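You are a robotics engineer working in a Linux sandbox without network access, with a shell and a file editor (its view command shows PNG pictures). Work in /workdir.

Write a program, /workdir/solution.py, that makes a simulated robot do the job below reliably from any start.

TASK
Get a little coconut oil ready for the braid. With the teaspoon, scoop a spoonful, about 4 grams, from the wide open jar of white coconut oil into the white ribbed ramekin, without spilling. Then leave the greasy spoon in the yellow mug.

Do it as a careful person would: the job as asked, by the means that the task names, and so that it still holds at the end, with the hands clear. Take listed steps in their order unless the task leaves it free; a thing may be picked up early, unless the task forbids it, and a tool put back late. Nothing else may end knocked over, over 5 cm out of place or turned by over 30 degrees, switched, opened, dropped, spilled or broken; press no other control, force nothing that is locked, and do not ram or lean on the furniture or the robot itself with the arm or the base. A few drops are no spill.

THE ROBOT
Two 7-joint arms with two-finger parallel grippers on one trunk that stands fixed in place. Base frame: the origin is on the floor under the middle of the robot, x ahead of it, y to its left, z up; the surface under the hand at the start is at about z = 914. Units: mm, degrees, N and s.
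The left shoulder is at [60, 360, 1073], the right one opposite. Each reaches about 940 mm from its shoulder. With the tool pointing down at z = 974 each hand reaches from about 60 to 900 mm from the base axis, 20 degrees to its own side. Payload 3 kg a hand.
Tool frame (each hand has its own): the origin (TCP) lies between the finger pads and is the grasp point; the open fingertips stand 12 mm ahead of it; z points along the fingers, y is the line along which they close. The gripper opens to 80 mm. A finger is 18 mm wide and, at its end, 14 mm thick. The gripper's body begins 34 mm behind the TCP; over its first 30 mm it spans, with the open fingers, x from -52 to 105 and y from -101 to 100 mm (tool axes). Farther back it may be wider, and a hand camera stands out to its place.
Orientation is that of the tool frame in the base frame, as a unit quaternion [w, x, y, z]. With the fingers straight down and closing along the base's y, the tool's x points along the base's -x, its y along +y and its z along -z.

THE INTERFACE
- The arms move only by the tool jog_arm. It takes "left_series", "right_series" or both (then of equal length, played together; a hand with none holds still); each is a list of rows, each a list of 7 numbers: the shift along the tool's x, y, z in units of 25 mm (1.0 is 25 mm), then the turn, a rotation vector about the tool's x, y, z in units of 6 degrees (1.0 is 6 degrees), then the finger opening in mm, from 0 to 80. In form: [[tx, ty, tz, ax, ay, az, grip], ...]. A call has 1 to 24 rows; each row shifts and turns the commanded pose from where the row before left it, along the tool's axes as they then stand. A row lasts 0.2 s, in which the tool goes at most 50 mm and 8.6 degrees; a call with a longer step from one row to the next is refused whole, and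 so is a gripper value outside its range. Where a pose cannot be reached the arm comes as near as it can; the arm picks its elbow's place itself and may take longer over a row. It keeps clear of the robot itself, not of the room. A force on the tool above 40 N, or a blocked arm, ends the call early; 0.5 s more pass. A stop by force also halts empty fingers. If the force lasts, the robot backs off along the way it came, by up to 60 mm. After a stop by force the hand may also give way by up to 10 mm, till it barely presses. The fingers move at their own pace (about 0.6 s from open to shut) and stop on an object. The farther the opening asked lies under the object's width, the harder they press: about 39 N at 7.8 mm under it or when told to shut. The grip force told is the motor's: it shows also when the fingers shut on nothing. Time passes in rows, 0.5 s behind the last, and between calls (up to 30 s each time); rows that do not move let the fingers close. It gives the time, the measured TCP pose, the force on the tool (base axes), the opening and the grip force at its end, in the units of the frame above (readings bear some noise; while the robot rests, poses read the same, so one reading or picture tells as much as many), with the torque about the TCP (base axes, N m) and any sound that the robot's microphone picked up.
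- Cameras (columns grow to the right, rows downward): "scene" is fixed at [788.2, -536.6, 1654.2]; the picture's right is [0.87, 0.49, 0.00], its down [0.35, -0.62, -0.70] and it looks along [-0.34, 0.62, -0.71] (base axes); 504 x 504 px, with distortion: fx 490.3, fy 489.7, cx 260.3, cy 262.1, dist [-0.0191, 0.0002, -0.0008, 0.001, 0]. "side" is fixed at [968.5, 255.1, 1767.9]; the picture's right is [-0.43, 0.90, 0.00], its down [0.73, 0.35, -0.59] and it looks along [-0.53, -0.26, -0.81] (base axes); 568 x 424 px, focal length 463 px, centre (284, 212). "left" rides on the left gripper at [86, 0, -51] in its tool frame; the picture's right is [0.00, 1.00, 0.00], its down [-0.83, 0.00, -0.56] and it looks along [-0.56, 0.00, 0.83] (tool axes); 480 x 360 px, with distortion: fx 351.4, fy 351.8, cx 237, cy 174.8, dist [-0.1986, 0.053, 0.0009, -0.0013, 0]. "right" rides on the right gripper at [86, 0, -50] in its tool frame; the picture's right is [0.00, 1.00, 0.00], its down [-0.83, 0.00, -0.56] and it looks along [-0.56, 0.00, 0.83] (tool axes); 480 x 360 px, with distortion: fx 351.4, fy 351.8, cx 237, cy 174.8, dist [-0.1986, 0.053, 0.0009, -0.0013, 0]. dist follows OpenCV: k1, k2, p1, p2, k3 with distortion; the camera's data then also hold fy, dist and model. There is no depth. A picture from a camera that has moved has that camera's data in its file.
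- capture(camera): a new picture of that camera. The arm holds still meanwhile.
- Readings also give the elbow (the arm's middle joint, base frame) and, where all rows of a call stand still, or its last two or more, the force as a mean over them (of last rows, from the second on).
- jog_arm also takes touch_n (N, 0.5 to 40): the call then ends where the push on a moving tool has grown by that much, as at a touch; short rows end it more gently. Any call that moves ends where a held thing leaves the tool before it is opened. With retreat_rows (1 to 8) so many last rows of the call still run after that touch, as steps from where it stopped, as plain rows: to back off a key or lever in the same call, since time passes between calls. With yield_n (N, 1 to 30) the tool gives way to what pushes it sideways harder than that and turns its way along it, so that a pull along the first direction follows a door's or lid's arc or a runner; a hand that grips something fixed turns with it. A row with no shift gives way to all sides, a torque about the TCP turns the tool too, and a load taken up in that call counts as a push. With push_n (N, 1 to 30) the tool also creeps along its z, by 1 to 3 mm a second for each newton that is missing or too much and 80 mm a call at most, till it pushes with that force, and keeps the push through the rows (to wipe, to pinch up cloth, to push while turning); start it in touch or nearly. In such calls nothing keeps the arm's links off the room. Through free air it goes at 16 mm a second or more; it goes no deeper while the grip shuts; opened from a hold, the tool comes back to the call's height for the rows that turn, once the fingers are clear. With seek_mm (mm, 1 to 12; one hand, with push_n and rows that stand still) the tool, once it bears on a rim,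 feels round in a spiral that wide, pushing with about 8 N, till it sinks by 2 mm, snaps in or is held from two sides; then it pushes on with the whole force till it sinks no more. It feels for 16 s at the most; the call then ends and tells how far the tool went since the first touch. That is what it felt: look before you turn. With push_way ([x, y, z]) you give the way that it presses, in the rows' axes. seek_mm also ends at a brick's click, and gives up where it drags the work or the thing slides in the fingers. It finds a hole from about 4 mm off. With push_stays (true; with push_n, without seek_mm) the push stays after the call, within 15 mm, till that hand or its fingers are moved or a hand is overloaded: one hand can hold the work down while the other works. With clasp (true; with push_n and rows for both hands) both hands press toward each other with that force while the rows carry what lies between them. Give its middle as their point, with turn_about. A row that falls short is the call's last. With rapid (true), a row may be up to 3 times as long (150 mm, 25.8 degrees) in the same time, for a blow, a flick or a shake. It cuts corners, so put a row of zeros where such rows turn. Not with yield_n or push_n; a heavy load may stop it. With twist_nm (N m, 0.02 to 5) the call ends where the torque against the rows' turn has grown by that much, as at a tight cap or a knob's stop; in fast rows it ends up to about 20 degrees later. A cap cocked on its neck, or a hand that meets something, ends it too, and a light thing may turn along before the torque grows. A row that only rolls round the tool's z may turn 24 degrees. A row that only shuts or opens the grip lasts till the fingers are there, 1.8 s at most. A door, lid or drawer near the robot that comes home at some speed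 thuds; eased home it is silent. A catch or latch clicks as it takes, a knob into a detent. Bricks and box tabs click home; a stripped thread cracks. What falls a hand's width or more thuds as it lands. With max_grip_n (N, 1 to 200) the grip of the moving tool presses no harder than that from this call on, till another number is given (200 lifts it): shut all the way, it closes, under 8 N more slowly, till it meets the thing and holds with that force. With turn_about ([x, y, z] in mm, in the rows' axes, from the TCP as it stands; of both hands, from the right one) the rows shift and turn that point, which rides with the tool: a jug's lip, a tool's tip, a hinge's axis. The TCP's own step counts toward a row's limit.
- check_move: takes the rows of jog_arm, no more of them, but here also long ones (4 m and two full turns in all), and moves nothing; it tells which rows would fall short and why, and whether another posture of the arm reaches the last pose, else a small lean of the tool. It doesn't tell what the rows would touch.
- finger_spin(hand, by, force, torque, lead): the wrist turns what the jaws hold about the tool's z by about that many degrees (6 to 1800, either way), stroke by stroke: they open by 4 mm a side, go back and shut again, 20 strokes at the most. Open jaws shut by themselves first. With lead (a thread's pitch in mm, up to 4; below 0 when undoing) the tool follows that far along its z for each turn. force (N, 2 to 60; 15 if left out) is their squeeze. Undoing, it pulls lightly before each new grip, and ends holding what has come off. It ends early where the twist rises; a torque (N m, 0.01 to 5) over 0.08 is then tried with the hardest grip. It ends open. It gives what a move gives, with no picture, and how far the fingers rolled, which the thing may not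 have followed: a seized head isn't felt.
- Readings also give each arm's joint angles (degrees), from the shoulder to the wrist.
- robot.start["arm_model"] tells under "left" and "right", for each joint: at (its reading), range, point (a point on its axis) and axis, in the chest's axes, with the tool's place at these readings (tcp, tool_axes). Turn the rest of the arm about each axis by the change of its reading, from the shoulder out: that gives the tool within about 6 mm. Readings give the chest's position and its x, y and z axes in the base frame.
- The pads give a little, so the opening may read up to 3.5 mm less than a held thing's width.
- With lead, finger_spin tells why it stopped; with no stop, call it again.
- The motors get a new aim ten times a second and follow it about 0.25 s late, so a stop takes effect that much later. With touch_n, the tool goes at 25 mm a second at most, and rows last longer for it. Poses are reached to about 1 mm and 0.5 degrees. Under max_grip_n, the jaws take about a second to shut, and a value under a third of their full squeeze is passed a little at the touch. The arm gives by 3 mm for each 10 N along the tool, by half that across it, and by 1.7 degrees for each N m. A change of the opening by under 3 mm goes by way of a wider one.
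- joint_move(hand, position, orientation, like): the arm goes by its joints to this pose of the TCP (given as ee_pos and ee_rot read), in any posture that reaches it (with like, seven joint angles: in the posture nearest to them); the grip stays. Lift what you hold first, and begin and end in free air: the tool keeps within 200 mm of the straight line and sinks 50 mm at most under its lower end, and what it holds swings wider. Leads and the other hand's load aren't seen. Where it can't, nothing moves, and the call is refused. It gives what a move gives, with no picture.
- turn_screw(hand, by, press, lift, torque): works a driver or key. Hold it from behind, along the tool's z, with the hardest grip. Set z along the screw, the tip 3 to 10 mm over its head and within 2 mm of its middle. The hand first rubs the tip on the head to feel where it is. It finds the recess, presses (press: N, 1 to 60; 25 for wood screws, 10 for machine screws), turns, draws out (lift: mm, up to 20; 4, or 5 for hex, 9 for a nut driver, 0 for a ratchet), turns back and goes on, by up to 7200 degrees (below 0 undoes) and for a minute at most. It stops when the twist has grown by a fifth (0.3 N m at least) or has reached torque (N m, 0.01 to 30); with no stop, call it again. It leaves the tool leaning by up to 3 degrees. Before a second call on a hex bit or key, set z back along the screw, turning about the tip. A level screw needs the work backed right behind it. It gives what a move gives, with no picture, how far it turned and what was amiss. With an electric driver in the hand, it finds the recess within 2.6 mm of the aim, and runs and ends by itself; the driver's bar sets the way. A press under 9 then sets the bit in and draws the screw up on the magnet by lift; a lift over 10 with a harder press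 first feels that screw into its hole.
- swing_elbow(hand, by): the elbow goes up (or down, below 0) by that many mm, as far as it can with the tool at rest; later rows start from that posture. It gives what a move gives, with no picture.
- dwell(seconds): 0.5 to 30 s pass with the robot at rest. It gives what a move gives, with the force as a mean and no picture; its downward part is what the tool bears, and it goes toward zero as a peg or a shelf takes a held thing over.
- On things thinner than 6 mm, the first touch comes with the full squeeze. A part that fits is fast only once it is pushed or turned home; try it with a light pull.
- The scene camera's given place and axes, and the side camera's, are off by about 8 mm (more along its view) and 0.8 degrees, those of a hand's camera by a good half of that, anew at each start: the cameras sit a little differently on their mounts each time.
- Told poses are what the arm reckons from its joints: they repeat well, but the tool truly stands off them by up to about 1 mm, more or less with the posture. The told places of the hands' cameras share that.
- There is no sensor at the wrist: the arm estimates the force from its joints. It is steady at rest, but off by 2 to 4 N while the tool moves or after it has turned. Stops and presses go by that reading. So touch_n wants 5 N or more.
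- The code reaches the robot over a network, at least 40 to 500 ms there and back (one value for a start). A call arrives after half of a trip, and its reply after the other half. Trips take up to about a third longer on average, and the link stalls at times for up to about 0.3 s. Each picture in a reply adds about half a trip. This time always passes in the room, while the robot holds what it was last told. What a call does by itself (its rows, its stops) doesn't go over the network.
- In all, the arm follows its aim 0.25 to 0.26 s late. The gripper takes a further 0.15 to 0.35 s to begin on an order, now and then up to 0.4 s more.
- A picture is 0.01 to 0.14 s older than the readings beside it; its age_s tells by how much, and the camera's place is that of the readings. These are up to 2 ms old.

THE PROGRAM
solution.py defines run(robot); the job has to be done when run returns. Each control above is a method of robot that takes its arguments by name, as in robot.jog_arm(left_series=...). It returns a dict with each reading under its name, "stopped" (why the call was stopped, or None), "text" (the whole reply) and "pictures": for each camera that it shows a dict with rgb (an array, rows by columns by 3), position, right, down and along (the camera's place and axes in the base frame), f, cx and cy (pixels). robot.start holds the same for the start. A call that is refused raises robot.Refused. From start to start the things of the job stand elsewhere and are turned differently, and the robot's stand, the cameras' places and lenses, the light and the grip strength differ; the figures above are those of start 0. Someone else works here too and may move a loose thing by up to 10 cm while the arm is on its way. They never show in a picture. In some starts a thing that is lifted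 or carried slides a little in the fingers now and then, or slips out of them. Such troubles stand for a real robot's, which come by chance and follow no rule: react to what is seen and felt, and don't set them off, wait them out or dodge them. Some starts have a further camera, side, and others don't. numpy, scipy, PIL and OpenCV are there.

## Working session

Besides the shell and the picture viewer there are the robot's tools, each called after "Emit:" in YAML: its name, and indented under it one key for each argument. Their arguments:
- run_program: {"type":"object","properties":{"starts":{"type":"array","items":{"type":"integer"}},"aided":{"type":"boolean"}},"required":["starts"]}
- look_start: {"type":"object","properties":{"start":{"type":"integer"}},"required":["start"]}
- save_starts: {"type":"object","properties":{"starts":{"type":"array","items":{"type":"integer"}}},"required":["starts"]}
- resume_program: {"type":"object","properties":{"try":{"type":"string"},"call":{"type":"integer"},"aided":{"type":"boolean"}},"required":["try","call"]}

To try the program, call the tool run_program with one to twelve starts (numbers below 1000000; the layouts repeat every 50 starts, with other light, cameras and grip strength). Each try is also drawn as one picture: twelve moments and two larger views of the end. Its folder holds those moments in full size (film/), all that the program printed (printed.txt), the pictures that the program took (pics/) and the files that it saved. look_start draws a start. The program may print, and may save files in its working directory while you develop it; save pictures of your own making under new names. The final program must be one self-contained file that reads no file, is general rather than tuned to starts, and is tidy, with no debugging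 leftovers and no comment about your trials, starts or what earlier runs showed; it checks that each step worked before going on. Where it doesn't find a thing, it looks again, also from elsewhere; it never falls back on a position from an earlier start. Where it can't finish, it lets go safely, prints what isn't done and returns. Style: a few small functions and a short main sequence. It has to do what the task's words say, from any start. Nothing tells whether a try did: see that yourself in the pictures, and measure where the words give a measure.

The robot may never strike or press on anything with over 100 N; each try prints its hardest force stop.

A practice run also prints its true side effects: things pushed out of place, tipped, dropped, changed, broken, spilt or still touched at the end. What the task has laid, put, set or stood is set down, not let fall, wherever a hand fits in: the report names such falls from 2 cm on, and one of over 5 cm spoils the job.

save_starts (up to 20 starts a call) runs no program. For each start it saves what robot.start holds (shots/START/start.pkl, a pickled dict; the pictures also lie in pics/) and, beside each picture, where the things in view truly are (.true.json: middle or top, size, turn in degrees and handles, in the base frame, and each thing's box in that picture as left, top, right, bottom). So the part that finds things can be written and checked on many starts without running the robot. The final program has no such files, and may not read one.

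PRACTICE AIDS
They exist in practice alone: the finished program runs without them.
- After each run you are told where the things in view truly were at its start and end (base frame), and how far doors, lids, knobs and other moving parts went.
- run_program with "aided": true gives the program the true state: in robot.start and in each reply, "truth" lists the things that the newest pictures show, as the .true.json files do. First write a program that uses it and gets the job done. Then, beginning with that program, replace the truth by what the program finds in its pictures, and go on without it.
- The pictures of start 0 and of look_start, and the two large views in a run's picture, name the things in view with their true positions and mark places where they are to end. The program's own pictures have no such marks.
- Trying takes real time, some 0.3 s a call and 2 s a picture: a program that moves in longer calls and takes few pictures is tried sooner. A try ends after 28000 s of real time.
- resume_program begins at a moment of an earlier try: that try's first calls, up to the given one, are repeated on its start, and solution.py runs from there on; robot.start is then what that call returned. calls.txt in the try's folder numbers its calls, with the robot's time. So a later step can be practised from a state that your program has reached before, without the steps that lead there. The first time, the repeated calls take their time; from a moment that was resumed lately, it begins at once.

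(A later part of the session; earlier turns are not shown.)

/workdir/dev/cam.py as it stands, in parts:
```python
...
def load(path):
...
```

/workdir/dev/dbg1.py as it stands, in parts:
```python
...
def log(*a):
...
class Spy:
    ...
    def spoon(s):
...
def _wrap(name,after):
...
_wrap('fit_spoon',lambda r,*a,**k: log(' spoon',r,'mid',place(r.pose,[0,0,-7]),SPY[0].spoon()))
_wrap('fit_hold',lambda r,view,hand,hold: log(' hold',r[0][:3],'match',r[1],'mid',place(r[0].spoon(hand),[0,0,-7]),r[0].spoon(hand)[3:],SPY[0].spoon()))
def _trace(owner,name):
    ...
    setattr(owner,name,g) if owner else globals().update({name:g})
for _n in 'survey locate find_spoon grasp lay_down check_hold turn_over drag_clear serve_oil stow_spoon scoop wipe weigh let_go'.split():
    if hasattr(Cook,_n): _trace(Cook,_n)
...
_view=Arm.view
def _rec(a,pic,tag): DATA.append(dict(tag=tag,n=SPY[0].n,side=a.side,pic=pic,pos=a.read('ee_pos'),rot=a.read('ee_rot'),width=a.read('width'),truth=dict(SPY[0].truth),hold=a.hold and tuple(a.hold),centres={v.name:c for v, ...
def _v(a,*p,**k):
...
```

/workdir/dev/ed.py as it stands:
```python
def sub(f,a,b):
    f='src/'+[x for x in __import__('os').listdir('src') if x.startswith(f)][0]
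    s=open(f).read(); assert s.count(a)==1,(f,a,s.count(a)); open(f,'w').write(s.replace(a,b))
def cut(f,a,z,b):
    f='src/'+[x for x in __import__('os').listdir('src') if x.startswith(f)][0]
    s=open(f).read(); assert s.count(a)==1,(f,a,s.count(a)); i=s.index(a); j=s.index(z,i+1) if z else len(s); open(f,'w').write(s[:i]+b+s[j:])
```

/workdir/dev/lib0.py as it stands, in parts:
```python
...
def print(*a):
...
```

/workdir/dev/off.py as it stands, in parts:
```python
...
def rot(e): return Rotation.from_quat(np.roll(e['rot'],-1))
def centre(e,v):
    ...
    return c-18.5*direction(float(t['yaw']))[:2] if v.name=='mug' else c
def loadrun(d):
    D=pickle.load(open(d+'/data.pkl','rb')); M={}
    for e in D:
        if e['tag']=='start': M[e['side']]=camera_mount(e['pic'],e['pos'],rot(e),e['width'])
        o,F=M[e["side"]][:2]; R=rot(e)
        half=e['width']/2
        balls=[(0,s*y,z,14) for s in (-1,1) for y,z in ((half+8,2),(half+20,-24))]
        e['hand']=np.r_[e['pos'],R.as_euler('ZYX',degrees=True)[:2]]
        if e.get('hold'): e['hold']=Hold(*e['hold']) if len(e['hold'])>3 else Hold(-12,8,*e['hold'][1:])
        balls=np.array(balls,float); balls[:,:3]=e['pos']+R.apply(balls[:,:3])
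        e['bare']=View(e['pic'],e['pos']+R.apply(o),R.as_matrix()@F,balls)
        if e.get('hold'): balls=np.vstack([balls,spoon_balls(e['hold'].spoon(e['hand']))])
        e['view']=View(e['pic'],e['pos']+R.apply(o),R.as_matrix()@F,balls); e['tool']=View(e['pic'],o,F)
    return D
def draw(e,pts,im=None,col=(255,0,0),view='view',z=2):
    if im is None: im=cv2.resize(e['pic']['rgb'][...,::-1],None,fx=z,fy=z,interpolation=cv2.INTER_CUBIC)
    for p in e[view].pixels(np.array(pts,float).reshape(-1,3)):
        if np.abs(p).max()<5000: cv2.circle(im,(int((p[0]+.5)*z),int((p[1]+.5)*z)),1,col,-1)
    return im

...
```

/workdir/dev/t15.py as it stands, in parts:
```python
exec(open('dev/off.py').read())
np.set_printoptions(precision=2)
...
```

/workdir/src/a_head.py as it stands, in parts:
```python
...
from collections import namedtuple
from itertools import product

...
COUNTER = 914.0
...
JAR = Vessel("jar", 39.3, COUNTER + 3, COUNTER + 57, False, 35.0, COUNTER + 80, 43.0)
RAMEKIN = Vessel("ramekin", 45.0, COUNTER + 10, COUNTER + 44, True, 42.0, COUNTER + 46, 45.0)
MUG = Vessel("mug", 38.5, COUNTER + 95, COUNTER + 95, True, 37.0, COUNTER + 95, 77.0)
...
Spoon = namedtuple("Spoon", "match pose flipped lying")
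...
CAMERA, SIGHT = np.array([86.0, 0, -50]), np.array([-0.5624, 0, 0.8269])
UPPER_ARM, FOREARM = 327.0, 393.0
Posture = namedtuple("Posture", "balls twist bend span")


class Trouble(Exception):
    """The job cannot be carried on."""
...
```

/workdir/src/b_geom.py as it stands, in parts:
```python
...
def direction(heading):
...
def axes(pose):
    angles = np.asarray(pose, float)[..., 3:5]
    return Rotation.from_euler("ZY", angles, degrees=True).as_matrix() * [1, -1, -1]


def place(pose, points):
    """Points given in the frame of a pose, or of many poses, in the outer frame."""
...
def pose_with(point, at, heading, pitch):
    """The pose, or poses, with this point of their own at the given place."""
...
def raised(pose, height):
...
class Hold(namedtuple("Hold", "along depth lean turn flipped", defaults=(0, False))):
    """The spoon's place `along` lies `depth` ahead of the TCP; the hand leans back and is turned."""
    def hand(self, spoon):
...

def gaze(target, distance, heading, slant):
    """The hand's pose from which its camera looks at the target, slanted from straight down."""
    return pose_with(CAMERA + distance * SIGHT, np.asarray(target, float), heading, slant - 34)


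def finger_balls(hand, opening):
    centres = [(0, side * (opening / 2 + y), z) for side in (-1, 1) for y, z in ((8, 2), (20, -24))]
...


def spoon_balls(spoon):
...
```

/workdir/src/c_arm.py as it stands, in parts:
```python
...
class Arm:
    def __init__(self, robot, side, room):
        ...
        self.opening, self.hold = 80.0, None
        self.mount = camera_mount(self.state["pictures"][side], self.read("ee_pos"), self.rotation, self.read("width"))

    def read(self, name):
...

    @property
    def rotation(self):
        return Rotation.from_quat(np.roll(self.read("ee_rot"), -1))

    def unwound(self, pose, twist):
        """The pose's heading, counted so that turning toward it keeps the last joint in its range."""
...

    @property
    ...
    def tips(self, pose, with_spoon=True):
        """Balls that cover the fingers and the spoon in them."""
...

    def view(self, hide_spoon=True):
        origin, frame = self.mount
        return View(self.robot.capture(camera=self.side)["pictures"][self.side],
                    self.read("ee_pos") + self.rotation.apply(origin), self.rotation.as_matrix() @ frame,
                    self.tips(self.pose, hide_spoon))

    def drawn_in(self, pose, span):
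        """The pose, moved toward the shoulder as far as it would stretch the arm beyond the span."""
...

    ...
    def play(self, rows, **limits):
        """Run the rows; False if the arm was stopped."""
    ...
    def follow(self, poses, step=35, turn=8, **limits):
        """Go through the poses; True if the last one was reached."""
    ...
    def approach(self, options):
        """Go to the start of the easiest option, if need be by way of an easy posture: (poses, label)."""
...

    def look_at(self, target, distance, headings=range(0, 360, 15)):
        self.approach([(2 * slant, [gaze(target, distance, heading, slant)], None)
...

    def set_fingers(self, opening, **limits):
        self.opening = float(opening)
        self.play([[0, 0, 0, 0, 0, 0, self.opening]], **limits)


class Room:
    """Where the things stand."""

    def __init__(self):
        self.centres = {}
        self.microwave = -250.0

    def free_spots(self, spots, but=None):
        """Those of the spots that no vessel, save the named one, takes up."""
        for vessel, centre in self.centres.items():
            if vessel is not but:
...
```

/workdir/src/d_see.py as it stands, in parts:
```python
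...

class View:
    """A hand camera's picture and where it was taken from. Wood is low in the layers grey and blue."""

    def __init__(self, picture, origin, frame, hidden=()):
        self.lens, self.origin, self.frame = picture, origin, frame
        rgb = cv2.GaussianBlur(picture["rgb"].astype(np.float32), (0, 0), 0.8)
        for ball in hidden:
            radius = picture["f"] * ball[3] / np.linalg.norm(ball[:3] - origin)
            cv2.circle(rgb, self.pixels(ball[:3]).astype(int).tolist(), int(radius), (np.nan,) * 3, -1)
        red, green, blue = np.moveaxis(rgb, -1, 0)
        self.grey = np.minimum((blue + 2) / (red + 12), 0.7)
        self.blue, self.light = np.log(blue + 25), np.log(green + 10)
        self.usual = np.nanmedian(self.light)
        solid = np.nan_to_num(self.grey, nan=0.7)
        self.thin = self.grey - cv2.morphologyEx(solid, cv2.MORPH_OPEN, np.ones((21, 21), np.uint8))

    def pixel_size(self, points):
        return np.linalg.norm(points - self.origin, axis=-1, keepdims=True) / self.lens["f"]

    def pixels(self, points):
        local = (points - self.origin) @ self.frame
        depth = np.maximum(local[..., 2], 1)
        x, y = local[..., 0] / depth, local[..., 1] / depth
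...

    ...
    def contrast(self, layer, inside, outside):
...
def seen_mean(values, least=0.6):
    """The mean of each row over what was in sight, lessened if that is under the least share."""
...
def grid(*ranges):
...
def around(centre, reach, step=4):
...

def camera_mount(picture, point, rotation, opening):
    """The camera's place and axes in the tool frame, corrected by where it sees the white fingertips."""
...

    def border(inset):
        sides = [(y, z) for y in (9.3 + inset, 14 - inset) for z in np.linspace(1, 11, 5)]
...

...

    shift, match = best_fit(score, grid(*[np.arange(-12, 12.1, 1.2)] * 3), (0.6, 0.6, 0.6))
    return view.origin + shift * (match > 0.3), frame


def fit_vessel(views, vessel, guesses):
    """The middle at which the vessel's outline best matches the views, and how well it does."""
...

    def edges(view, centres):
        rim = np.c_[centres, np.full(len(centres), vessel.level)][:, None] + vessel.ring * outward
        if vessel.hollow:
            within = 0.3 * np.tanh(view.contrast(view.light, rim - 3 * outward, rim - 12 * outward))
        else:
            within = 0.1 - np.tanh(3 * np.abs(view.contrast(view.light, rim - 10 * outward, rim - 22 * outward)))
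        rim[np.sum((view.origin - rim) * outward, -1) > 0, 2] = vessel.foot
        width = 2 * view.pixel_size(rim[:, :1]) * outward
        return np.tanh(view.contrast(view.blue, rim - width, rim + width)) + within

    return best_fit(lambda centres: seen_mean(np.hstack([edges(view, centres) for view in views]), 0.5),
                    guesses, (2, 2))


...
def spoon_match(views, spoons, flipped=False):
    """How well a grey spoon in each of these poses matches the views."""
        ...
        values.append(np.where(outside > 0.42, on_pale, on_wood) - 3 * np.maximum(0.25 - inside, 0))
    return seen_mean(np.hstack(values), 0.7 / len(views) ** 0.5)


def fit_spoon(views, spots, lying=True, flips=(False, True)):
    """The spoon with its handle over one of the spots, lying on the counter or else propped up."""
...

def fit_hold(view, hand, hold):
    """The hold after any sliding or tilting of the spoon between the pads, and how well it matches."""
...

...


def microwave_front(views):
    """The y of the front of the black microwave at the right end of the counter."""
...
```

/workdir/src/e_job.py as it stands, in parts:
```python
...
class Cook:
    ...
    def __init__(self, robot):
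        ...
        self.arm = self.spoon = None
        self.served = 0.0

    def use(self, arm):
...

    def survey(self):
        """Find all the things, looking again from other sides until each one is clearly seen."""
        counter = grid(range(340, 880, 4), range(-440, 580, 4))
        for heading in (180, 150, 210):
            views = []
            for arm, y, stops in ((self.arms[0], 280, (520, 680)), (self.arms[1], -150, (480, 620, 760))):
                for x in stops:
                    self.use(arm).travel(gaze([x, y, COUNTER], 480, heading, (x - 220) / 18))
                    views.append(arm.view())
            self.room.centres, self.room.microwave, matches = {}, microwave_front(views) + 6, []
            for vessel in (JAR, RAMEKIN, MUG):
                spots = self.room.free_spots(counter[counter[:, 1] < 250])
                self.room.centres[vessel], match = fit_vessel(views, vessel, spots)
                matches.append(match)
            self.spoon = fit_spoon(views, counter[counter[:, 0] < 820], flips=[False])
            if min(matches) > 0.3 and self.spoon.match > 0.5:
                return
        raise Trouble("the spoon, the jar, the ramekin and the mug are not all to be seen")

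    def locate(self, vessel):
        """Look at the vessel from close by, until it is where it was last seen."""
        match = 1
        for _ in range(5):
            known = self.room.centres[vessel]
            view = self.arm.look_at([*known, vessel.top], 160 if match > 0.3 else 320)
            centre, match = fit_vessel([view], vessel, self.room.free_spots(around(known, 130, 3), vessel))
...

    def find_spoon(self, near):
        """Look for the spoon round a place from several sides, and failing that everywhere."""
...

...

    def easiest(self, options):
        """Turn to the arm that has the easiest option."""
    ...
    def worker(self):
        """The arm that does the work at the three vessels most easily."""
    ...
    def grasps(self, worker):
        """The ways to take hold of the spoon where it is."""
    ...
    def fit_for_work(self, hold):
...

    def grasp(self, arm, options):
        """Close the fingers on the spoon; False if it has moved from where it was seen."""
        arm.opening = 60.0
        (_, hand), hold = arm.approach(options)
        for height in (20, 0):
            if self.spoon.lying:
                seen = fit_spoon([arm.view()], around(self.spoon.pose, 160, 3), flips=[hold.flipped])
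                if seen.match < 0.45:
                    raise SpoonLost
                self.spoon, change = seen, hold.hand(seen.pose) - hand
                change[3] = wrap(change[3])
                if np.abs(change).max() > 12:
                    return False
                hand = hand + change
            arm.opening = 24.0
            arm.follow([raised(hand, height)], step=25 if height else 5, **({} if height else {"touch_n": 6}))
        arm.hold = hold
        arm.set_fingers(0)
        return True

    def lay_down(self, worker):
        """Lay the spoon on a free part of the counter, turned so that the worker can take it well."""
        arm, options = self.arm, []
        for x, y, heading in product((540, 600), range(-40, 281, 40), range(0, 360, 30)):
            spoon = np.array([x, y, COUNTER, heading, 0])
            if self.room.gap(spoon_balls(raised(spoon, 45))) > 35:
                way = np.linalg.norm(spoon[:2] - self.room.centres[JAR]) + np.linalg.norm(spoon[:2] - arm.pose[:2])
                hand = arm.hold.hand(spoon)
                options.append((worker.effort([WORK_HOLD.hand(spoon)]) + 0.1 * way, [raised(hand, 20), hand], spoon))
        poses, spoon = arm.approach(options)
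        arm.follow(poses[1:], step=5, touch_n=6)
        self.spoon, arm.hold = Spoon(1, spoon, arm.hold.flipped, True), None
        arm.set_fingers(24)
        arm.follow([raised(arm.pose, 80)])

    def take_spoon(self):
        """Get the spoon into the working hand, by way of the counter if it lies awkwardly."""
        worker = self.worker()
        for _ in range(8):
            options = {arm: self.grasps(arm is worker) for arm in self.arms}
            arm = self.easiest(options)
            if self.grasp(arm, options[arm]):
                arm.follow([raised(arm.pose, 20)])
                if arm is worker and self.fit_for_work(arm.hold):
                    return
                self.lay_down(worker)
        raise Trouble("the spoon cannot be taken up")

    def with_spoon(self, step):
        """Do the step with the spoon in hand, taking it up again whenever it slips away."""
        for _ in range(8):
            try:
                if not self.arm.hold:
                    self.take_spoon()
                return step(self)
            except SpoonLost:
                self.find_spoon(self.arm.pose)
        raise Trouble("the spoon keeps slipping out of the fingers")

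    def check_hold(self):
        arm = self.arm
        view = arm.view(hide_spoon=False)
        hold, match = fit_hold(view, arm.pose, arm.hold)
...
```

```bash
cd /workdir && python - <<'E'
exec(open('dev/ed.py').read())
sub('a','''Posture = namedtuple("Posture", "balls twist bend span")
''','''Posture = namedtuple("Posture", "balls twist bend span")
Frame = namedtuple("Frame", "origin axes")
''')
cut('d','class View','    def pixel_size','''class View:
    """A hand camera's picture and where it was taken from. Wood is low in the layers grey and blue."""

    def __init__(self, picture, tool, mount, hidden=()):
        self.lens, self.tool = picture, tool
        self.set_mount(mount)
        rgb = cv2.GaussianBlur(picture["rgb"].astype(np.float32), (0, 0), 0.8)
        for ball in hidden:
            radius = ball[3] / self.pixel_size(ball[:3])[0]
            cv2.circle(rgb, self.pixels(ball[:3]).astype(int).tolist(), int(radius), (np.nan,) * 3, -1)
        red, green, blue = np.moveaxis(rgb, -1, 0)
        self.grey = np.minimum((blue + 2) / (red + 12), 0.7)
        self.blue, self.light = np.log(blue + 25), np.log(green + 10)
        self.usual = np.nanmedian(self.light)
        solid = np.nan_to_num(self.grey, nan=0.7)
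        self.thin = self.grey - cv2.morphologyEx(solid, cv2.MORPH_OPEN, np.ones((21, 21), np.uint8))

    def set_mount(self, mount):
        self.origin = self.tool.origin + self.tool.axes @ mount.origin
        self.axes = self.tool.axes @ mount.axes

''')
sub('d','(points - self.origin) @ self.frame','(points - self.origin) @ self.axes')
cut('d','def camera_mount','    def border','''def camera_mount(picture, tool, opening):
    """The camera's frame in the tool frame, corrected by where it sees the white fingertips."""
    mount = Frame((picture["position"] - tool.origin) @ tool.axes,
                  tool.axes.T @ np.transpose([picture[axis] for axis in ("right", "down", "along")]))
    view = View(picture, Frame(np.zeros(3), np.eye(3)), mount)

''')
sub('d','''    return view.origin + shift * (match > 0.3), frame
''','''    return Frame(mount.origin + shift, mount.axes) if match > 0.3 else mount


def aligned_mount(mount, views, spots):
    """The mount, turned about the fingertips until the views agree on the wood's grain at the spots."""
    def grain(view, turns):
        turned = [at - np.cross(np.radians(turns @ view.tool.axes.T)[:, None], at - view.tool.origin)
                  for at in (spots, spots + [4, 0, 0], spots + [0, 4, 0])]
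        return np.hstack([np.tanh(gain * view.contrast(view.light, turned[0], beside))
                          for gain, beside in zip((30, 10), turned[1:])])

    def score(turns):
        grains = [grain(view, turns) for view in views]
        return seen_mean(np.hstack([one * other for one, other in zip(grains, grains[1:])]), 0.3)

    turn, match = best_fit(score, grid(*[np.arange(-1.6, 1.7, 0.4)] * 3), (0.2, 0.2, 0.2))
    turn = Rotation.from_rotvec(turn * (match > 0.05), degrees=True).as_matrix()
    return Frame(turn @ mount.origin, turn @ mount.axes)
''')
sub('c','''camera_mount(self.state["pictures"][side], self.read("ee_pos"), self.rotation, self.read("width"))''','''camera_mount(self.state["pictures"][side], self.tool, self.read("width"))''')
sub('c','''    def unwound(''','''    @property
    def tool(self):
        return Frame(self.read("ee_pos"), self.rotation.as_matrix())

    def unwound(''')
cut('c','    def view(','    def drawn_in','''    def view(self, hide_spoon=True):
        picture = self.robot.capture(camera=self.side)["pictures"][self.side]
        return View(picture, self.tool, self.mount, self.tips(self.pose, hide_spoon))

''')
s=open('dev/off.py').read(); i=s.index('def loadrun'); j=s.index('def draw')
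s=s[:i]+'''def loadrun(d):
    D=pickle.load(open(d+'/data.pkl','rb')); M={}
    for e in D:
        R=rot(e); tool=Frame(e['pos'],R.as_matrix())
        if 'mount' in e: M[e['side']]=Frame(*e['mount'])
        elif e['tag']=='start': M[e['side']]=camera_mount(e['pic'],tool,e['width'])
        e['mount']=M[e['side']]
        e['hand']=np.r_[e['pos'],R.as_euler('ZYX',degrees=True)[:2]]
        if e.get('hold'): e['hold']=Hold(*e['hold']) if len(e['hold'])>3 else Hold(-12,8,*e['hold'][1:])
        balls=finger_balls(e['hand'],e['width'])
        e['bare']=View(e['pic'],tool,e['mount'],balls)
        if e.get('hold'): balls=np.vstack([balls,spoon_balls(e['hold'].spoon(e['hand']))])
        e['view']=View(e['pic'],tool,e['mount'],balls)
    return D
'''+s[j:]
open('dev/off.py','w').write(s)
E
cat > dev/t16.py <<'E'
exec(open('dev/off.py').read())
np.set_printoptions(precision=2)
_b=best_fit
def best_fit(*a):
    r=_b(*a); LAST[:]=r; return r
LAST=[]
for d in sys.argv[1:]:
  D=loadrun(d); F=[e for e in D if e['tag']=='find_spoon' and e['pos'][2]>1100]
  for k in range(0,len(F)-2,3):
   for E in (F[k:k+3],F[k:k+2]):
    t0=time.time(); m=aligned_mount(E[0]['mount'],[e['bare'] for e in E],np.c_[around(E[0]['pos'],120,5),np.full(49*49,914)]); turn=list(LAST)
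    for e in F[k:k+3]: e['view'].set_mount(m)
    t=E[0]['truth']['teaspoon']; t1=time.time()-t0; s=fit_spoon([e['view'] for e in F[k:k+3]],around(np.array(t['centre']),80,3),flips=[False])
    print(d,len(E),turn[0],round(turn[1],2),round(t1,1),round(s.match,2),place(s.pose,[0,0,-7])-t['centre'])
E
python dev/t16.py runs/021_start8 runs/021_start10 runs/021_start7
```

```text
runs/021_start8 3 [ 0.27 -1.07 -1.74] 0.34 2.7 0.8 [-2.13 -2.37  0.  ]
runs/021_start8 2 [-1.05 -1.2   1.08] 0.35 1.8 0.82 [ 4.92 -0.62  0.  ]
runs/021_start8 3 [-0.82 -1.22  0.52] 0.29 2.4 0.89 [ 0.68 -0.1   0.  ]
runs/021_start8 2 [-0.05 -1.23 -1.03] 0.31 1.8 0.89 [0.44 0.4  0.  ]
runs/021_start8 3 [-0.63 -1.15  0.05] 0.31 2.5 0.8 [ 1.5  -0.74  0.  ]
runs/021_start8 2 [-0.6  -1.15  0.  ] 0.31 1.8 0.8 [ 1.5  -0.74  0.  ]
runs/021_start10 3 [ 0.85  0.02 -0.97] 0.26 2.5 0.78 [-1.27 -1.42  0.  ]
runs/021_start10 2 [ 0.83 -0.   -1.05] 0.3 1.6 0.78 [-1.29 -1.4   0.  ]
runs/021_start10 3 [ 0.65  0.02 -0.4 ] 0.27 3.3 0.85 [ 0.04 -0.66  0.  ]
runs/021_start10 2 [ 0.82  0.3  -1.32] 0.31 3.5 0.73 [-0.66 -0.37  0.  ]
runs/021_start7 3 [-0.93  0.5   1.78] 0.32 3.7 0.7 [1.  0.5 0. ]
runs/021_start7 2 [-0.92  0.4   1.9 ] 0.32 2.6 0.74 [1.45 0.34 0.  ]
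runs/021_start7 3 [-0.4   0.25  0.87] 0.31 3.8 0.75 [1.26 1.   0.  ]
runs/021_start7 2 [ 0.12  0.4  -1.27] 0.33 2.1 0.7 [-3.26 -0.26  0.  ]
```

```bash
cd /workdir && python - <<'E'
exec(open('dev/ed.py').read())
sub('b','''    angles = np.asarray(pose, float)[..., 3:5]
    return Rotation.from_euler("ZY", angles, degrees=True).as_matrix() * [1, -1, -1]''','''    angles = np.asarray(pose, float)[..., 3:]
    return Rotation.from_euler("ZYX"[:angles.shape[-1]], angles, degrees=True).as_matrix() * [1, -1, -1]''')
sub('d','''        return seen_mean(np.hstack([one * other for one, other in zip(grains, grains[1:])]), 0.3)
''','''        agreement = seen_mean(np.hstack([one * other for one, other in combinations(grains, 2)]), 0.3)
        return agreement - 0.002 * np.sum(turns ** 2, axis=1)
''')
sub('a','import product','import combinations, product')
E
cat > dev/t17.py <<'E'
exec(open('dev/off.py').read())
for d in sys.argv[1:]:
    out=[]
    for e in loadrun(d):
        if e['tag']=='grasp':
            t=e['truth']['teaspoon']
            if len(out)>5 and t['tilt']==0 or len(out)>11: continue
            g=np.array([[*t['centre'][:2],914,t['yaw'],0,0]])+grid(range(-8,9,2),range(-8,9,2),[0],[-4,-2,0,2,4],[0],[-18,0,18])
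            p,m=best_fit(lambda s:spoon_match([e['view']],s),g,(1,1,0,1,0,6))
            p0,m0=best_fit(lambda s:spoon_match([e['view']],s),g[:,:5],(1,1,0,1,0))
            out.append(f"[{e['pos'][2]-914:.0f}/{e['hand'][4]:.0f} t{t['tilt']}: {p[5]:.0f} {m:.2f} {m0:.2f}]")
    print(d[5:],*out)
E
python dev/t17.py runs/021* runs/020_start7 runs/020_start4
cat > dev/t18.py <<'E'
exec(open('dev/off.py').read())
outward = direction(np.arange(0, 360, 7.5))
for d in sys.argv[1:]:
    for e in loadrun(d):
        if e['tag'] in ('locate_jar','jar') and e['pos'][2]<1150:
            view=e['view']; c=centre(e,JAR); out=[]
            for W in (0,1.5,2.5,3.5):
                def sc(centres):
                    rim = np.c_[centres, np.full(len(centres), JAR.level)][:, None] + JAR.ring * outward
                    rim[np.sum((view.origin - rim) * outward, -1) > 0, 2] = JAR.foot
                    width = np.maximum(2 * view.pixel_size(rim[:, :1]),W) * outward
                    return seen_mean(np.tanh(view.contrast(view.blue, rim - width, rim + width)),0.5)
                p,m=best_fit(sc,around(c,130,3),(2,2)); out.append(f"{p-c} {m:.2f}")
            print(d[5:],*out)
E
python dev/t18.py runs/019* runs/02*
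```

```text
021_start0 [116/-35 t0: -1 0.90 0.90] [36/-35 t0: -3 0.88 0.88] [114/0 t13: -19 0.83 0.70] [34/0 t13: -20 0.88 0.89]
021_start10 [117/-35 t0: -2 0.84 0.84] [36/-35 t0: -6 0.78 0.78] [117/-35 t5: 4 0.84 0.84] [36/-35 t5: -5 0.83 0.83] [116/-35 t0: -4 0.88 0.88] [36/-35 t0: -10 0.86 0.85] [114/-35 t5: -3 0.88 0.88] [37/-35 t5: 4 0.85 0.86]
021_start12 [115/-35 t0: -10 0.93 0.92] [36/-35 t13: -20 0.91 0.81] [115/-35 t13: -14 0.95 0.92] [36/-35 t13: -19 0.95 0.84] [115/-35 t13: -14 0.93 0.89] [35/-35 t13: -17 0.92 0.74]
021_start3 [116/-35 t0: 8 0.89 0.88] [36/-35 t0: -8 0.81 0.81]
021_start7 [114/0 t0: -1 0.92 0.92] [34/-0 t0: 9 0.90 0.88] [116/-35 t0: -4 0.77 0.77] [36/-35 t0: -9 0.92 0.91] [115/-35 t18: 18 0.83 0.77] [36/-35 t18: 20 0.92 0.76]
021_start8 [116/-35 t0: 16 0.82 0.79] [35/-35 t18: 17 0.76 0.65] [116/-35 t18: 15 0.89 0.84] [36/-35 t18: 18 0.89 0.71] [115/-35 t0: -5 0.82 0.81] [37/-35 t0: 4 0.74 0.74]
020_start7 [114/1 t0: -1 0.92 0.92] [34/0 t0: -9 0.90 0.88] [114/-0 t0: -3 0.90 0.90] [34/0 t0: -10 0.90 0.89] [114/0 t0: -4 0.92 0.91] [35/-0 t0: -10 0.91 0.92] [114/-0 t5: 0 0.93 0.93] [34/0 t5: 10 0.91 0.90] [113/-0 t5: 2 0.93 0.93] [35/-0 t5: -2 0.92 0.91] [112/0 t5: 1 0.93 0.93] [115/-0 t5: 2 0.94 0.93]
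020_start4 [117/-35 t0: 2 0.93 0.93] [37/-35 t0: -15 0.78 0.77] [114/-18 t0: 13 0.87 0.85] [117/-35 t0: 0 0.90 0.90] [116/-35 t0: 3 0.90 0.90] [116/-35 t0: 2 0.91 0.91]
019_start12 [1.  0.7] 0.48 [ 0.5 -3.7] 0.61 [ 1.  -1.7] 0.80 [ 0.7 -2. ] 0.88
019_start5 [ 1.7 -0.5] 0.50 [1.  3.7] 0.56 [3.  1.5] 0.77 [0.2 2. ] 0.85
019_start6 [0. 0.] 0.59 [ 0.2 -0.2] 0.66 [ 2.  -0.2] 0.85 [2. 1.] 0.91
020_start1 [ 98.7 112.8] 0.60 [ 98.5 112.8] 0.62 [1. 0.] 0.72 [ 0.2 -1.2] 0.81
020_start4 [ 1.8 -1. ] 0.35 [ 2.5 -1. ] 0.44 [2.7 0.3] 0.63 [ 0.5 -1.5] 0.70
021_start10 [0.2 0.8] 0.71 [0.2 1. ] 0.76 [ 0.  -0.8] 0.86 [ 2.2 -0.3] 0.93
021_start7 [ 0.8 -0.8] 0.55 [ 1.3 -1. ] 0.65 [0.5 1.3] 0.80 [-0.7 -0.3] 0.87
```

```bash
cd /workdir && python - <<'E'
exec(open('dev/ed.py').read())
sub('b','''    angles = np.asarray(pose, float)[..., 3:]
    return Rotation.from_euler("ZYX"[:angles.shape[-1]], angles, degrees=True).as_matrix() * [1, -1, -1]''','''    return Rotation.from_euler("ZY", np.asarray(pose, float)[..., 3:], degrees=True).as_matrix() * [1, -1, -1]''')
cut('d','    def edges(view','    return best_fit(lambda centres','''    def edges(view, centres):
        rim = np.c_[centres, np.full(len(centres), vessel.level)][:, None] + vessel.ring * outward
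        pixel = view.pixel_size(rim[:, :1])
        if vessel.hollow:
            within = 0.3 * np.tanh(view.contrast(view.light, rim - 3 * outward, rim - 12 * outward))
        else:  # from afar, where the hand casts no shade, the oil is evenly white
            uneven = np.abs(view.contrast(view.light, rim - 10 * outward, rim - 22 * outward))
            within = np.where(pixel[..., 0] > 1, 0.1 - np.tanh(3 * uneven), 0)
        rim[np.sum((view.origin - rim) * outward, -1) > 0, 2] = vessel.foot
        widths = 2 * pixel * outward, (pixel + 2.5) * outward
        return within + sum(np.tanh(view.contrast(view.blue, rim - width, rim + width)) for width in widths) / 2

''')
sub('d','''    return seen_mean(np.hstack(values), 0.7 / len(views) ** 0.5)
''','''    sunk = np.maximum(COUNTER - points[..., 2].min(-1), 0)
    return seen_mean(np.hstack(values), 0.7 / len(views) ** 0.5) - 0.05 * sunk
''')
sub('d','''def fit_hold(''','''def refit_spoon(view, spoon):
    """The lying spoon, looked for only where it was last seen."""
    guesses = spoon.pose + grid(range(-10, 11, 2), range(-10, 11, 2), [0], range(-8, 9, 2), [0])
    pose, match = best_fit(lambda poses: spoon_match([view], poses, spoon.flipped), guesses, (1, 1, 0, 1, 0))
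    return spoon._replace(pose=pose, match=match)


def fit_hold(''')
cut('c','    def look_at','    def set_fingers','''    def look_at(self, target, distance, headings=range(0, 360, 15), slants=(5, 20, 35)):
        self.approach(gazes(target, distance, headings, slants))
        return self.view()

''')
sub('c','''        self.play([[0, 0, 0, 0, 0, 0, self.opening]], **limits)
''','''        self.play([[0, 0, 0, 0, 0, 0, self.opening]], **limits)

    def feel_down_to(self, pose):
        self.follow([pose], step=4, touch_n=6)

    def release(self):
        """Open the fingers a little and draw them off what they held."""
        self.hold = None
        self.set_fingers(20)
        back = np.r_[place(self.pose, [0, 0, -25]), self.pose[3:]]
        self.follow([back, raised(back, 50)], step=15)
        self.opening = 80.0
''')
cut('b','def gaze(','def finger_balls','''def gazes(target, distance, headings, slants):
    """Options for a hand to aim its camera at the target, slanted from straight down, best by the first slant."""
    return [(2 * abs(slant - slants[0]), [pose_with(CAMERA + distance * SIGHT, target, heading, slant - 34)], None)
            for heading, slant in product(headings, slants)]


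''')
cut('e','    def survey','    def locate','''    def survey(self):
        """Find all the things, looking again from elsewhere until each one is clearly seen."""
        counter = grid(range(340, 880, 4), range(-440, 580, 4))
        for aside in (0, -90, 90):
            views = self.overlook(self.arms[0], 280 + aside) + self.overlook(self.arms[1], -150 - aside)
            self.room.centres, self.room.microwave, matches = {}, microwave_front(views) + 6, []
            for vessel in (JAR, RAMEKIN, MUG):
                spots = self.room.free_spots(counter[counter[:, 1] < 250])
                self.room.centres[vessel], match = fit_vessel(views, vessel, spots)
                matches.append(match)
            self.spoon = fit_spoon(views, counter[counter[:, 0] < 820], flips=[False])
            if min(matches) > 0.35 and self.spoon.match > 0.5:
                return
        raise Trouble("the spoon, the jar, the ramekin and the mug are not all to be seen")

    def overlook(self, arm, y):
        """Three views of a stretch of the counter, which also serve to align the arm's camera."""
        views = [self.use(arm).look_at([x, y, COUNTER], 460, (heading - 10, heading + 10), (slant, slant + 10))
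                 for x, heading, slant in ((500, 180 + 45 * arm.sign, 10), (720, 180, 25), (620, 180 - 45 * arm.sign, 20))]
        arm.mount = aligned_mount(arm.mount, views, grid(range(500, 780, 6), range(y - 140, y + 160, 6), [COUNTER]))
        for view in views:
            view.set_mount(arm.mount)
        return views

''')
cut('e','    def find_spoon','    def easiest','''    def find_spoon(self):
        """Look for the spoon round the hand, from more sides while it is unclear, and at last everywhere."""
        arm, near, views = self.arm, self.arm.pose, []
        arm.release()
        for turn in (0, -90, 70):
            headings = 180 + arm.sign * turn + np.arange(-20, 21, 10)
            views.append(arm.look_at([*near[:2], COUNTER], 360, headings, (25, 10, 40)))
            self.spoon = fit_spoon(views, around(near, 260))
            if self.spoon.match > 0.65:
                break
        else:
            self.spoon = max(self.spoon, fit_spoon(views, around(near, 200), lying=False), key=lambda fit: fit.match)
        if self.spoon.match < 0.3:
            self.survey()
        views.append(self.look_across(self.spoon.pose))
        lying = self.spoon.pose[2] < COUNTER + 7 and abs(self.spoon.pose[4]) < 10
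        self.spoon, self.jolted = fit_spoon(views, around(self.spoon.pose, 90, 3), lying), True

    def look_across(self, spoon):
        """A view from the side, where the spoon's curve tells which way up it is."""
        headings = spoon[3] + np.r_[60:121:15, 240:301:15]
        options = gazes(spoon[:3], 220, headings, (40, 30))
        self.easiest({arm: options for arm in self.arms}).approach(options)
        return self.arm.view()

''')
cut('e','    def grasp(','    def lay_down','''    def grasp(self, arm, options):
        """Close the fingers on the spoon, checking on the way down that it is still there."""
        arm.opening = 60.0
        (_, hand), hold = arm.approach(options)
        self.spoon.pose[3] = hand[3] - hold.turn
        self.check_spoon()
        arm.opening = 24.0
        arm.follow([raised(hold.hand(self.spoon.pose), 20)], step=25)
        self.check_spoon()
        if self.jolted and self.spoon.lying and not self.spoon.flipped:
            self.press_level(hold)
        arm.feel_down_to(hold.hand(self.spoon.pose))
        arm.hold, self.jolted = hold, False
        arm.set_fingers(0)

    def check_spoon(self):
        if self.spoon.lying:
            self.spoon = refit_spoon(self.arm.view(), self.spoon)
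            if self.spoon.match < 0.5:
                raise SpoonLost

    def press_level(self, hold):
        """Press on the end of the handle, for a spoon that lies askew would roll over between the pads."""
        arm = self.arm
        end = hold._replace(along=-62, depth=10 + 9 * np.tan(np.radians(hold.lean))).hand(self.spoon.pose)
        arm.opening = 0.0
        arm.follow([raised(end, 28), raised(end, 8)], step=15)
        arm.feel_down_to(raised(end, -2))
        arm.opening = 24.0
        arm.follow([raised(end, 28), raised(hold.hand(self.spoon.pose), 20)])
        self.check_spoon()

''')
cut('e','''        arm.follow(poses[1:], step=5, touch_n=6)''','    def take_spoon','''        arm.feel_down_to(poses[1])
        self.spoon = Spoon(1, spoon, arm.hold.flipped, True)
        arm.release()

''')
cut('e','''        worker = self.worker()
''','    def check_hold','''        worker = self.worker()
        for _ in range(4):
            options = {arm: self.grasps(arm is worker) for arm in self.arms}
            arm = self.easiest(options)
            self.grasp(arm, options[arm])
            arm.follow([raised(arm.pose, 20)])
            if arm is worker and self.fit_for_work(arm.hold):
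                return
            self.lay_down(worker)
        raise Trouble("the spoon cannot be taken up")

    def with_spoon(self, step):
        """Do the step with the spoon in hand, taking it up again whenever it slips away."""
        for attempt in range(10):
            try:
                if attempt:
                    self.find_spoon()
                if not self.arm.hold:
                    self.take_spoon()
                return step(self)
            except SpoonLost:
                continue
        raise Trouble("the spoon keeps slipping out of the fingers")

''')
sub('e','''        self.served = 0.0
''','''        self.jolted, self.served = False, 0.0
''')
s=open('dev/dbg1.py').read()
s=s.replace("hold=a.hold and tuple(a.hold),","hold=a.hold and tuple(a.hold),mount=tuple(a.mount),")
s=s.replace("_wrap('fit_hold'","_wrap('refit_spoon',lambda r,*a,**k: log(' refit',r.match,r.pose,SPY[0].spoon()))\n_wrap('aligned_mount',lambda r,m,*a: log(' align',np.round(Rotation.from_matrix(r.axes@m.axes.T).as_rotvec(degrees=True),2).tolist(),r.origin))\n_wrap('fit_hold'")
s=s.replace("turn_over drag","press_level turn_over drag")
open('dev/dbg1.py','w').write(s)
E
cat src/e_job.py | sed -n 1,200p
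```

```text
# ---------------------------------------------------------------- handling the spoon

class Cook:
    """Both arms, of which one works at a time, and what they know of the things."""

    def __init__(self, robot):
        self.room = Room()
        self.arms = [Arm(robot, side, self.room) for side in ("left", "right")]
        self.arm = self.spoon = None
        self.jolted, self.served = False, 0.0

    def use(self, arm):
        if arm is not self.arm:
            self.arms[arm.sign > 0].park()
        self.arm = arm
        return arm

    def survey(self):
        """Find all the things, looking again from elsewhere until each one is clearly seen."""
        counter = grid(range(340, 880, 4), range(-440, 580, 4))
        for aside in (0, -90, 90):
            views = self.overlook(self.arms[0], 280 + aside) + self.overlook(self.arms[1], -150 - aside)
            self.room.centres, self.room.microwave, matches = {}, microwave_front(views) + 6, []
            for vessel in (JAR, RAMEKIN, MUG):
                spots = self.room.free_spots(counter[counter[:, 1] < 250])
                self.room.centres[vessel], match = fit_vessel(views, vessel, spots)
                matches.append(match)
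            self.spoon = fit_spoon(views, counter[counter[:, 0] < 820], flips=[False])
            if min(matches) > 0.35 and self.spoon.match > 0.5:
                return
        raise Trouble("the spoon, the jar, the ramekin and the mug are not all to be seen")

    def overlook(self, arm, y):
        """Three views of a stretch of the counter, which also serve to align the arm's camera."""
        views = [self.use(arm).look_at([x, y, COUNTER], 460, (heading - 10, heading + 10), (slant, slant + 10))
                 for x, heading, slant in ((500, 180 + 45 * arm.sign, 10), (720, 180, 25), (620, 180 - 45 * arm.sign, 20))]
        arm.mount = aligned_mount(arm.mount, views, grid(range(500, 780, 6), range(y - 140, y + 160, 6), [COUNTER]))
        for view in views:
            view.set_mount(arm.mount)
        return views

    def locate(self, vessel):
        """Look at the vessel from close by, until it is where it was last seen."""
        match = 1
        for _ in range(5):
            known = self.room.centres[vessel]
            view = self.arm.look_at([*known, vessel.top], 160 if match > 0.3 else 320)
            centre, match = fit_vessel([view], vessel, self.room.free_spots(around(known, 130, 3), vessel))
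            if match > 0.3:
                self.room.centres[vessel] = centre
                if np.linalg.norm(centre - known) < 15:
                    return view
        raise Trouble(f"the {vessel.name} is not to be seen")

    def find_spoon(self):
        """Look for the spoon round the hand, from more sides while it is unclear, and at last everywhere."""
        arm, near, views = self.arm, self.arm.pose, []
        arm.release()
        for turn in (0, -90, 70):
            headings = 180 + arm.sign * turn + np.arange(-20, 21, 10)
            views.append(arm.look_at([*near[:2], COUNTER], 360, headings, (25, 10, 40)))
            self.spoon = fit_spoon(views, around(near, 260))
            if self.spoon.match > 0.65:
                break
        else:
            self.spoon = max(self.spoon, fit_spoon(views, around(near, 200), lying=False), key=lambda fit: fit.match)
        if self.spoon.match < 0.3:
            self.survey()
        views.append(self.look_across(self.spoon.pose))
        lying = self.spoon.pose[2] < COUNTER + 7 and abs(self.spoon.pose[4]) < 10
        self.spoon, self.jolted = fit_spoon(views, around(self.spoon.pose, 90, 3), lying), True

    def look_across(self, spoon):
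        """A view from the side, where the spoon's curve tells which way up it is."""
        headings = spoon[3] + np.r_[60:121:15, 240:301:15]
        options = gazes(spoon[:3], 220, headings, (40, 30))
        self.easiest({arm: options for arm in self.arms}).approach(options)
        return self.arm.view()

    def easiest(self, options):
        """Turn to the arm that has the easiest option."""
        def effort(arm):
            least = min((cost + arm.effort(poses) for cost, poses, _ in options[arm]), default=np.inf)
            return least + 20 * (arm is not self.arm)
        return self.use(min(self.arms, key=effort))

    def strokes(self, hold, vessel, path):
        """The ways, one for each heading, to lead the spoon's tip along a path in a vessel."""
        floor = np.r_[self.room.centres[vessel], COUNTER]
        return [(0, [hold.hand(pose_with(TIP, floor + ahead * direction(heading) + [0, 0, height], heading, pitch))
                     for ahead, height, pitch in path], heading) for heading in np.arange(0.0, 360, 10)]

    def worker(self):
        """The arm that does the work at the three vessels most easily."""
        def effort(arm):
            return sum(min(1000, *(arm.effort(poses) for _, poses, _ in self.strokes(WORK_HOLD, vessel, path)))
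                       for vessel, path in ((JAR, SCOOP), (RAMEKIN, WIPE), (MUG, STOW))) + 100 * arm.sign
        return min(self.arms, key=effort)

    def grasps(self, worker):
        """The ways to take hold of the spoon where it is."""
        spoon, options = self.spoon, []
        for along, lean, turn in product((-12, -30, -45, -58), (35, 18, 0), (0, 180)):
            height = place(spoon.pose, spoon_line(along, spoon.flipped))[2] - COUNTER
            room_below = (height - 1 - 9 * np.sin(np.radians(lean))) / np.cos(np.radians(lean))
            hold = Hold(along, max(4, 12 - room_below), lean, turn, spoon.flipped)
            hand = hold.hand(spoon.pose)
            if self.room.gap(finger_balls(hand, 24), tight=True) > -3:
                cost = 0 if worker and self.fit_for_work(hold) else 200 - 3 * along
                options.append((cost, [raised(hand, 100), hand], hold))
        return options

    def fit_for_work(self, hold):
        return self.spoon.lying and hold._replace(depth=0) == WORK_HOLD._replace(depth=0)

    def grasp(self, arm, options):
        """Close the fingers on the spoon, checking on the way down that it is still there."""
        arm.opening = 60.0
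        (_, hand), hold = arm.approach(options)
        self.spoon.pose[3] = hand[3] - hold.turn
        self.check_spoon()
        arm.opening = 24.0
        arm.follow([raised(hold.hand(self.spoon.pose), 20)], step=25)
        self.check_spoon()
        if self.jolted and self.spoon.lying and not self.spoon.flipped:
            self.press_level(hold)
        arm.feel_down_to(hold.hand(self.spoon.pose))
        arm.hold, self.jolted = hold, False
        arm.set_fingers(0)

    def check_spoon(self):
        if self.spoon.lying:
            self.spoon = refit_spoon(self.arm.view(), self.spoon)
            if self.spoon.match < 0.5:
                raise SpoonLost

    def press_level(self, hold):
        """Press on the end of the handle, for a spoon that lies askew would roll over between the pads."""
        arm = self.arm
        end = hold._replace(along=-62, depth=10 + 9 * np.tan(np.radians(hold.lean))).hand(self.spoon.pose)
        arm.opening = 0.0
        arm.follow([raised(end, 28), raised(end, 8)], step=15)
        arm.feel_down_to(raised(end, -2))
        arm.opening = 24.0
        arm.follow([raised(end, 28), raised(hold.hand(self.spoon.pose), 20)])
        self.check_spoon()

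    def lay_down(self, worker):
        """Lay the spoon on a free part of the counter, turned so that the worker can take it well."""
        arm, options = self.arm, []
        for x, y, heading in product((540, 600), range(-40, 281, 40), range(0, 360, 30)):
            spoon = np.array([x, y, COUNTER, heading, 0])
            if self.room.gap(spoon_balls(raised(spoon, 45))) > 35:
                way = np.linalg.norm(spoon[:2] - self.room.centres[JAR]) + np.linalg.norm(spoon[:2] - arm.pose[:2])
                hand = arm.hold.hand(spoon)
                options.append((worker.effort([WORK_HOLD.hand(spoon)]) + 0.1 * way, [raised(hand, 20), hand], spoon))
        poses, spoon = arm.approach(options)
        arm.feel_down_to(poses[1])
        self.spoon = Spoon(1, spoon, arm.hold.flipped, True)
        arm.release()

    def take_spoon(self):
        """Get the spoon into the working hand, by way of the counter if it lies awkwardly."""
        worker = self.worker()
        for _ in range(4):
            options = {arm: self.grasps(arm is worker) for arm in self.arms}
            arm = self.easiest(options)
            self.grasp(arm, options[arm])
            arm.follow([raised(arm.pose, 20)])
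            if arm is worker and self.fit_for_work(arm.hold):
                return
            self.lay_down(worker)
        raise Trouble("the spoon cannot be taken up")

    def with_spoon(self, step):
        """Do the step with the spoon in hand, taking it up again whenever it slips away."""
        for attempt in range(10):
            try:
                if attempt:
                    self.find_spoon()
                if not self.arm.hold:
                    self.take_spoon()
                return step(self)
            except SpoonLost:
                continue
        raise Trouble("the spoon keeps slipping out of the fingers")

    def check_hold(self):
        arm = self.arm
        view = arm.view(hide_spoon=False)
        hold, match = fit_hold(view, arm.pose, arm.hold)
        if match > 0.45:
            arm.hold = hold
        return view

    def begin_stroke(self, vessel, path):
        """Bring the spoon to the start of the path, and give the hand's poses for the rest of it."""
        self.locate(vessel)
        self.check_hold()
        poses, _ = self.arm.approach(self.strokes(self.arm.hold, vessel, path))
```

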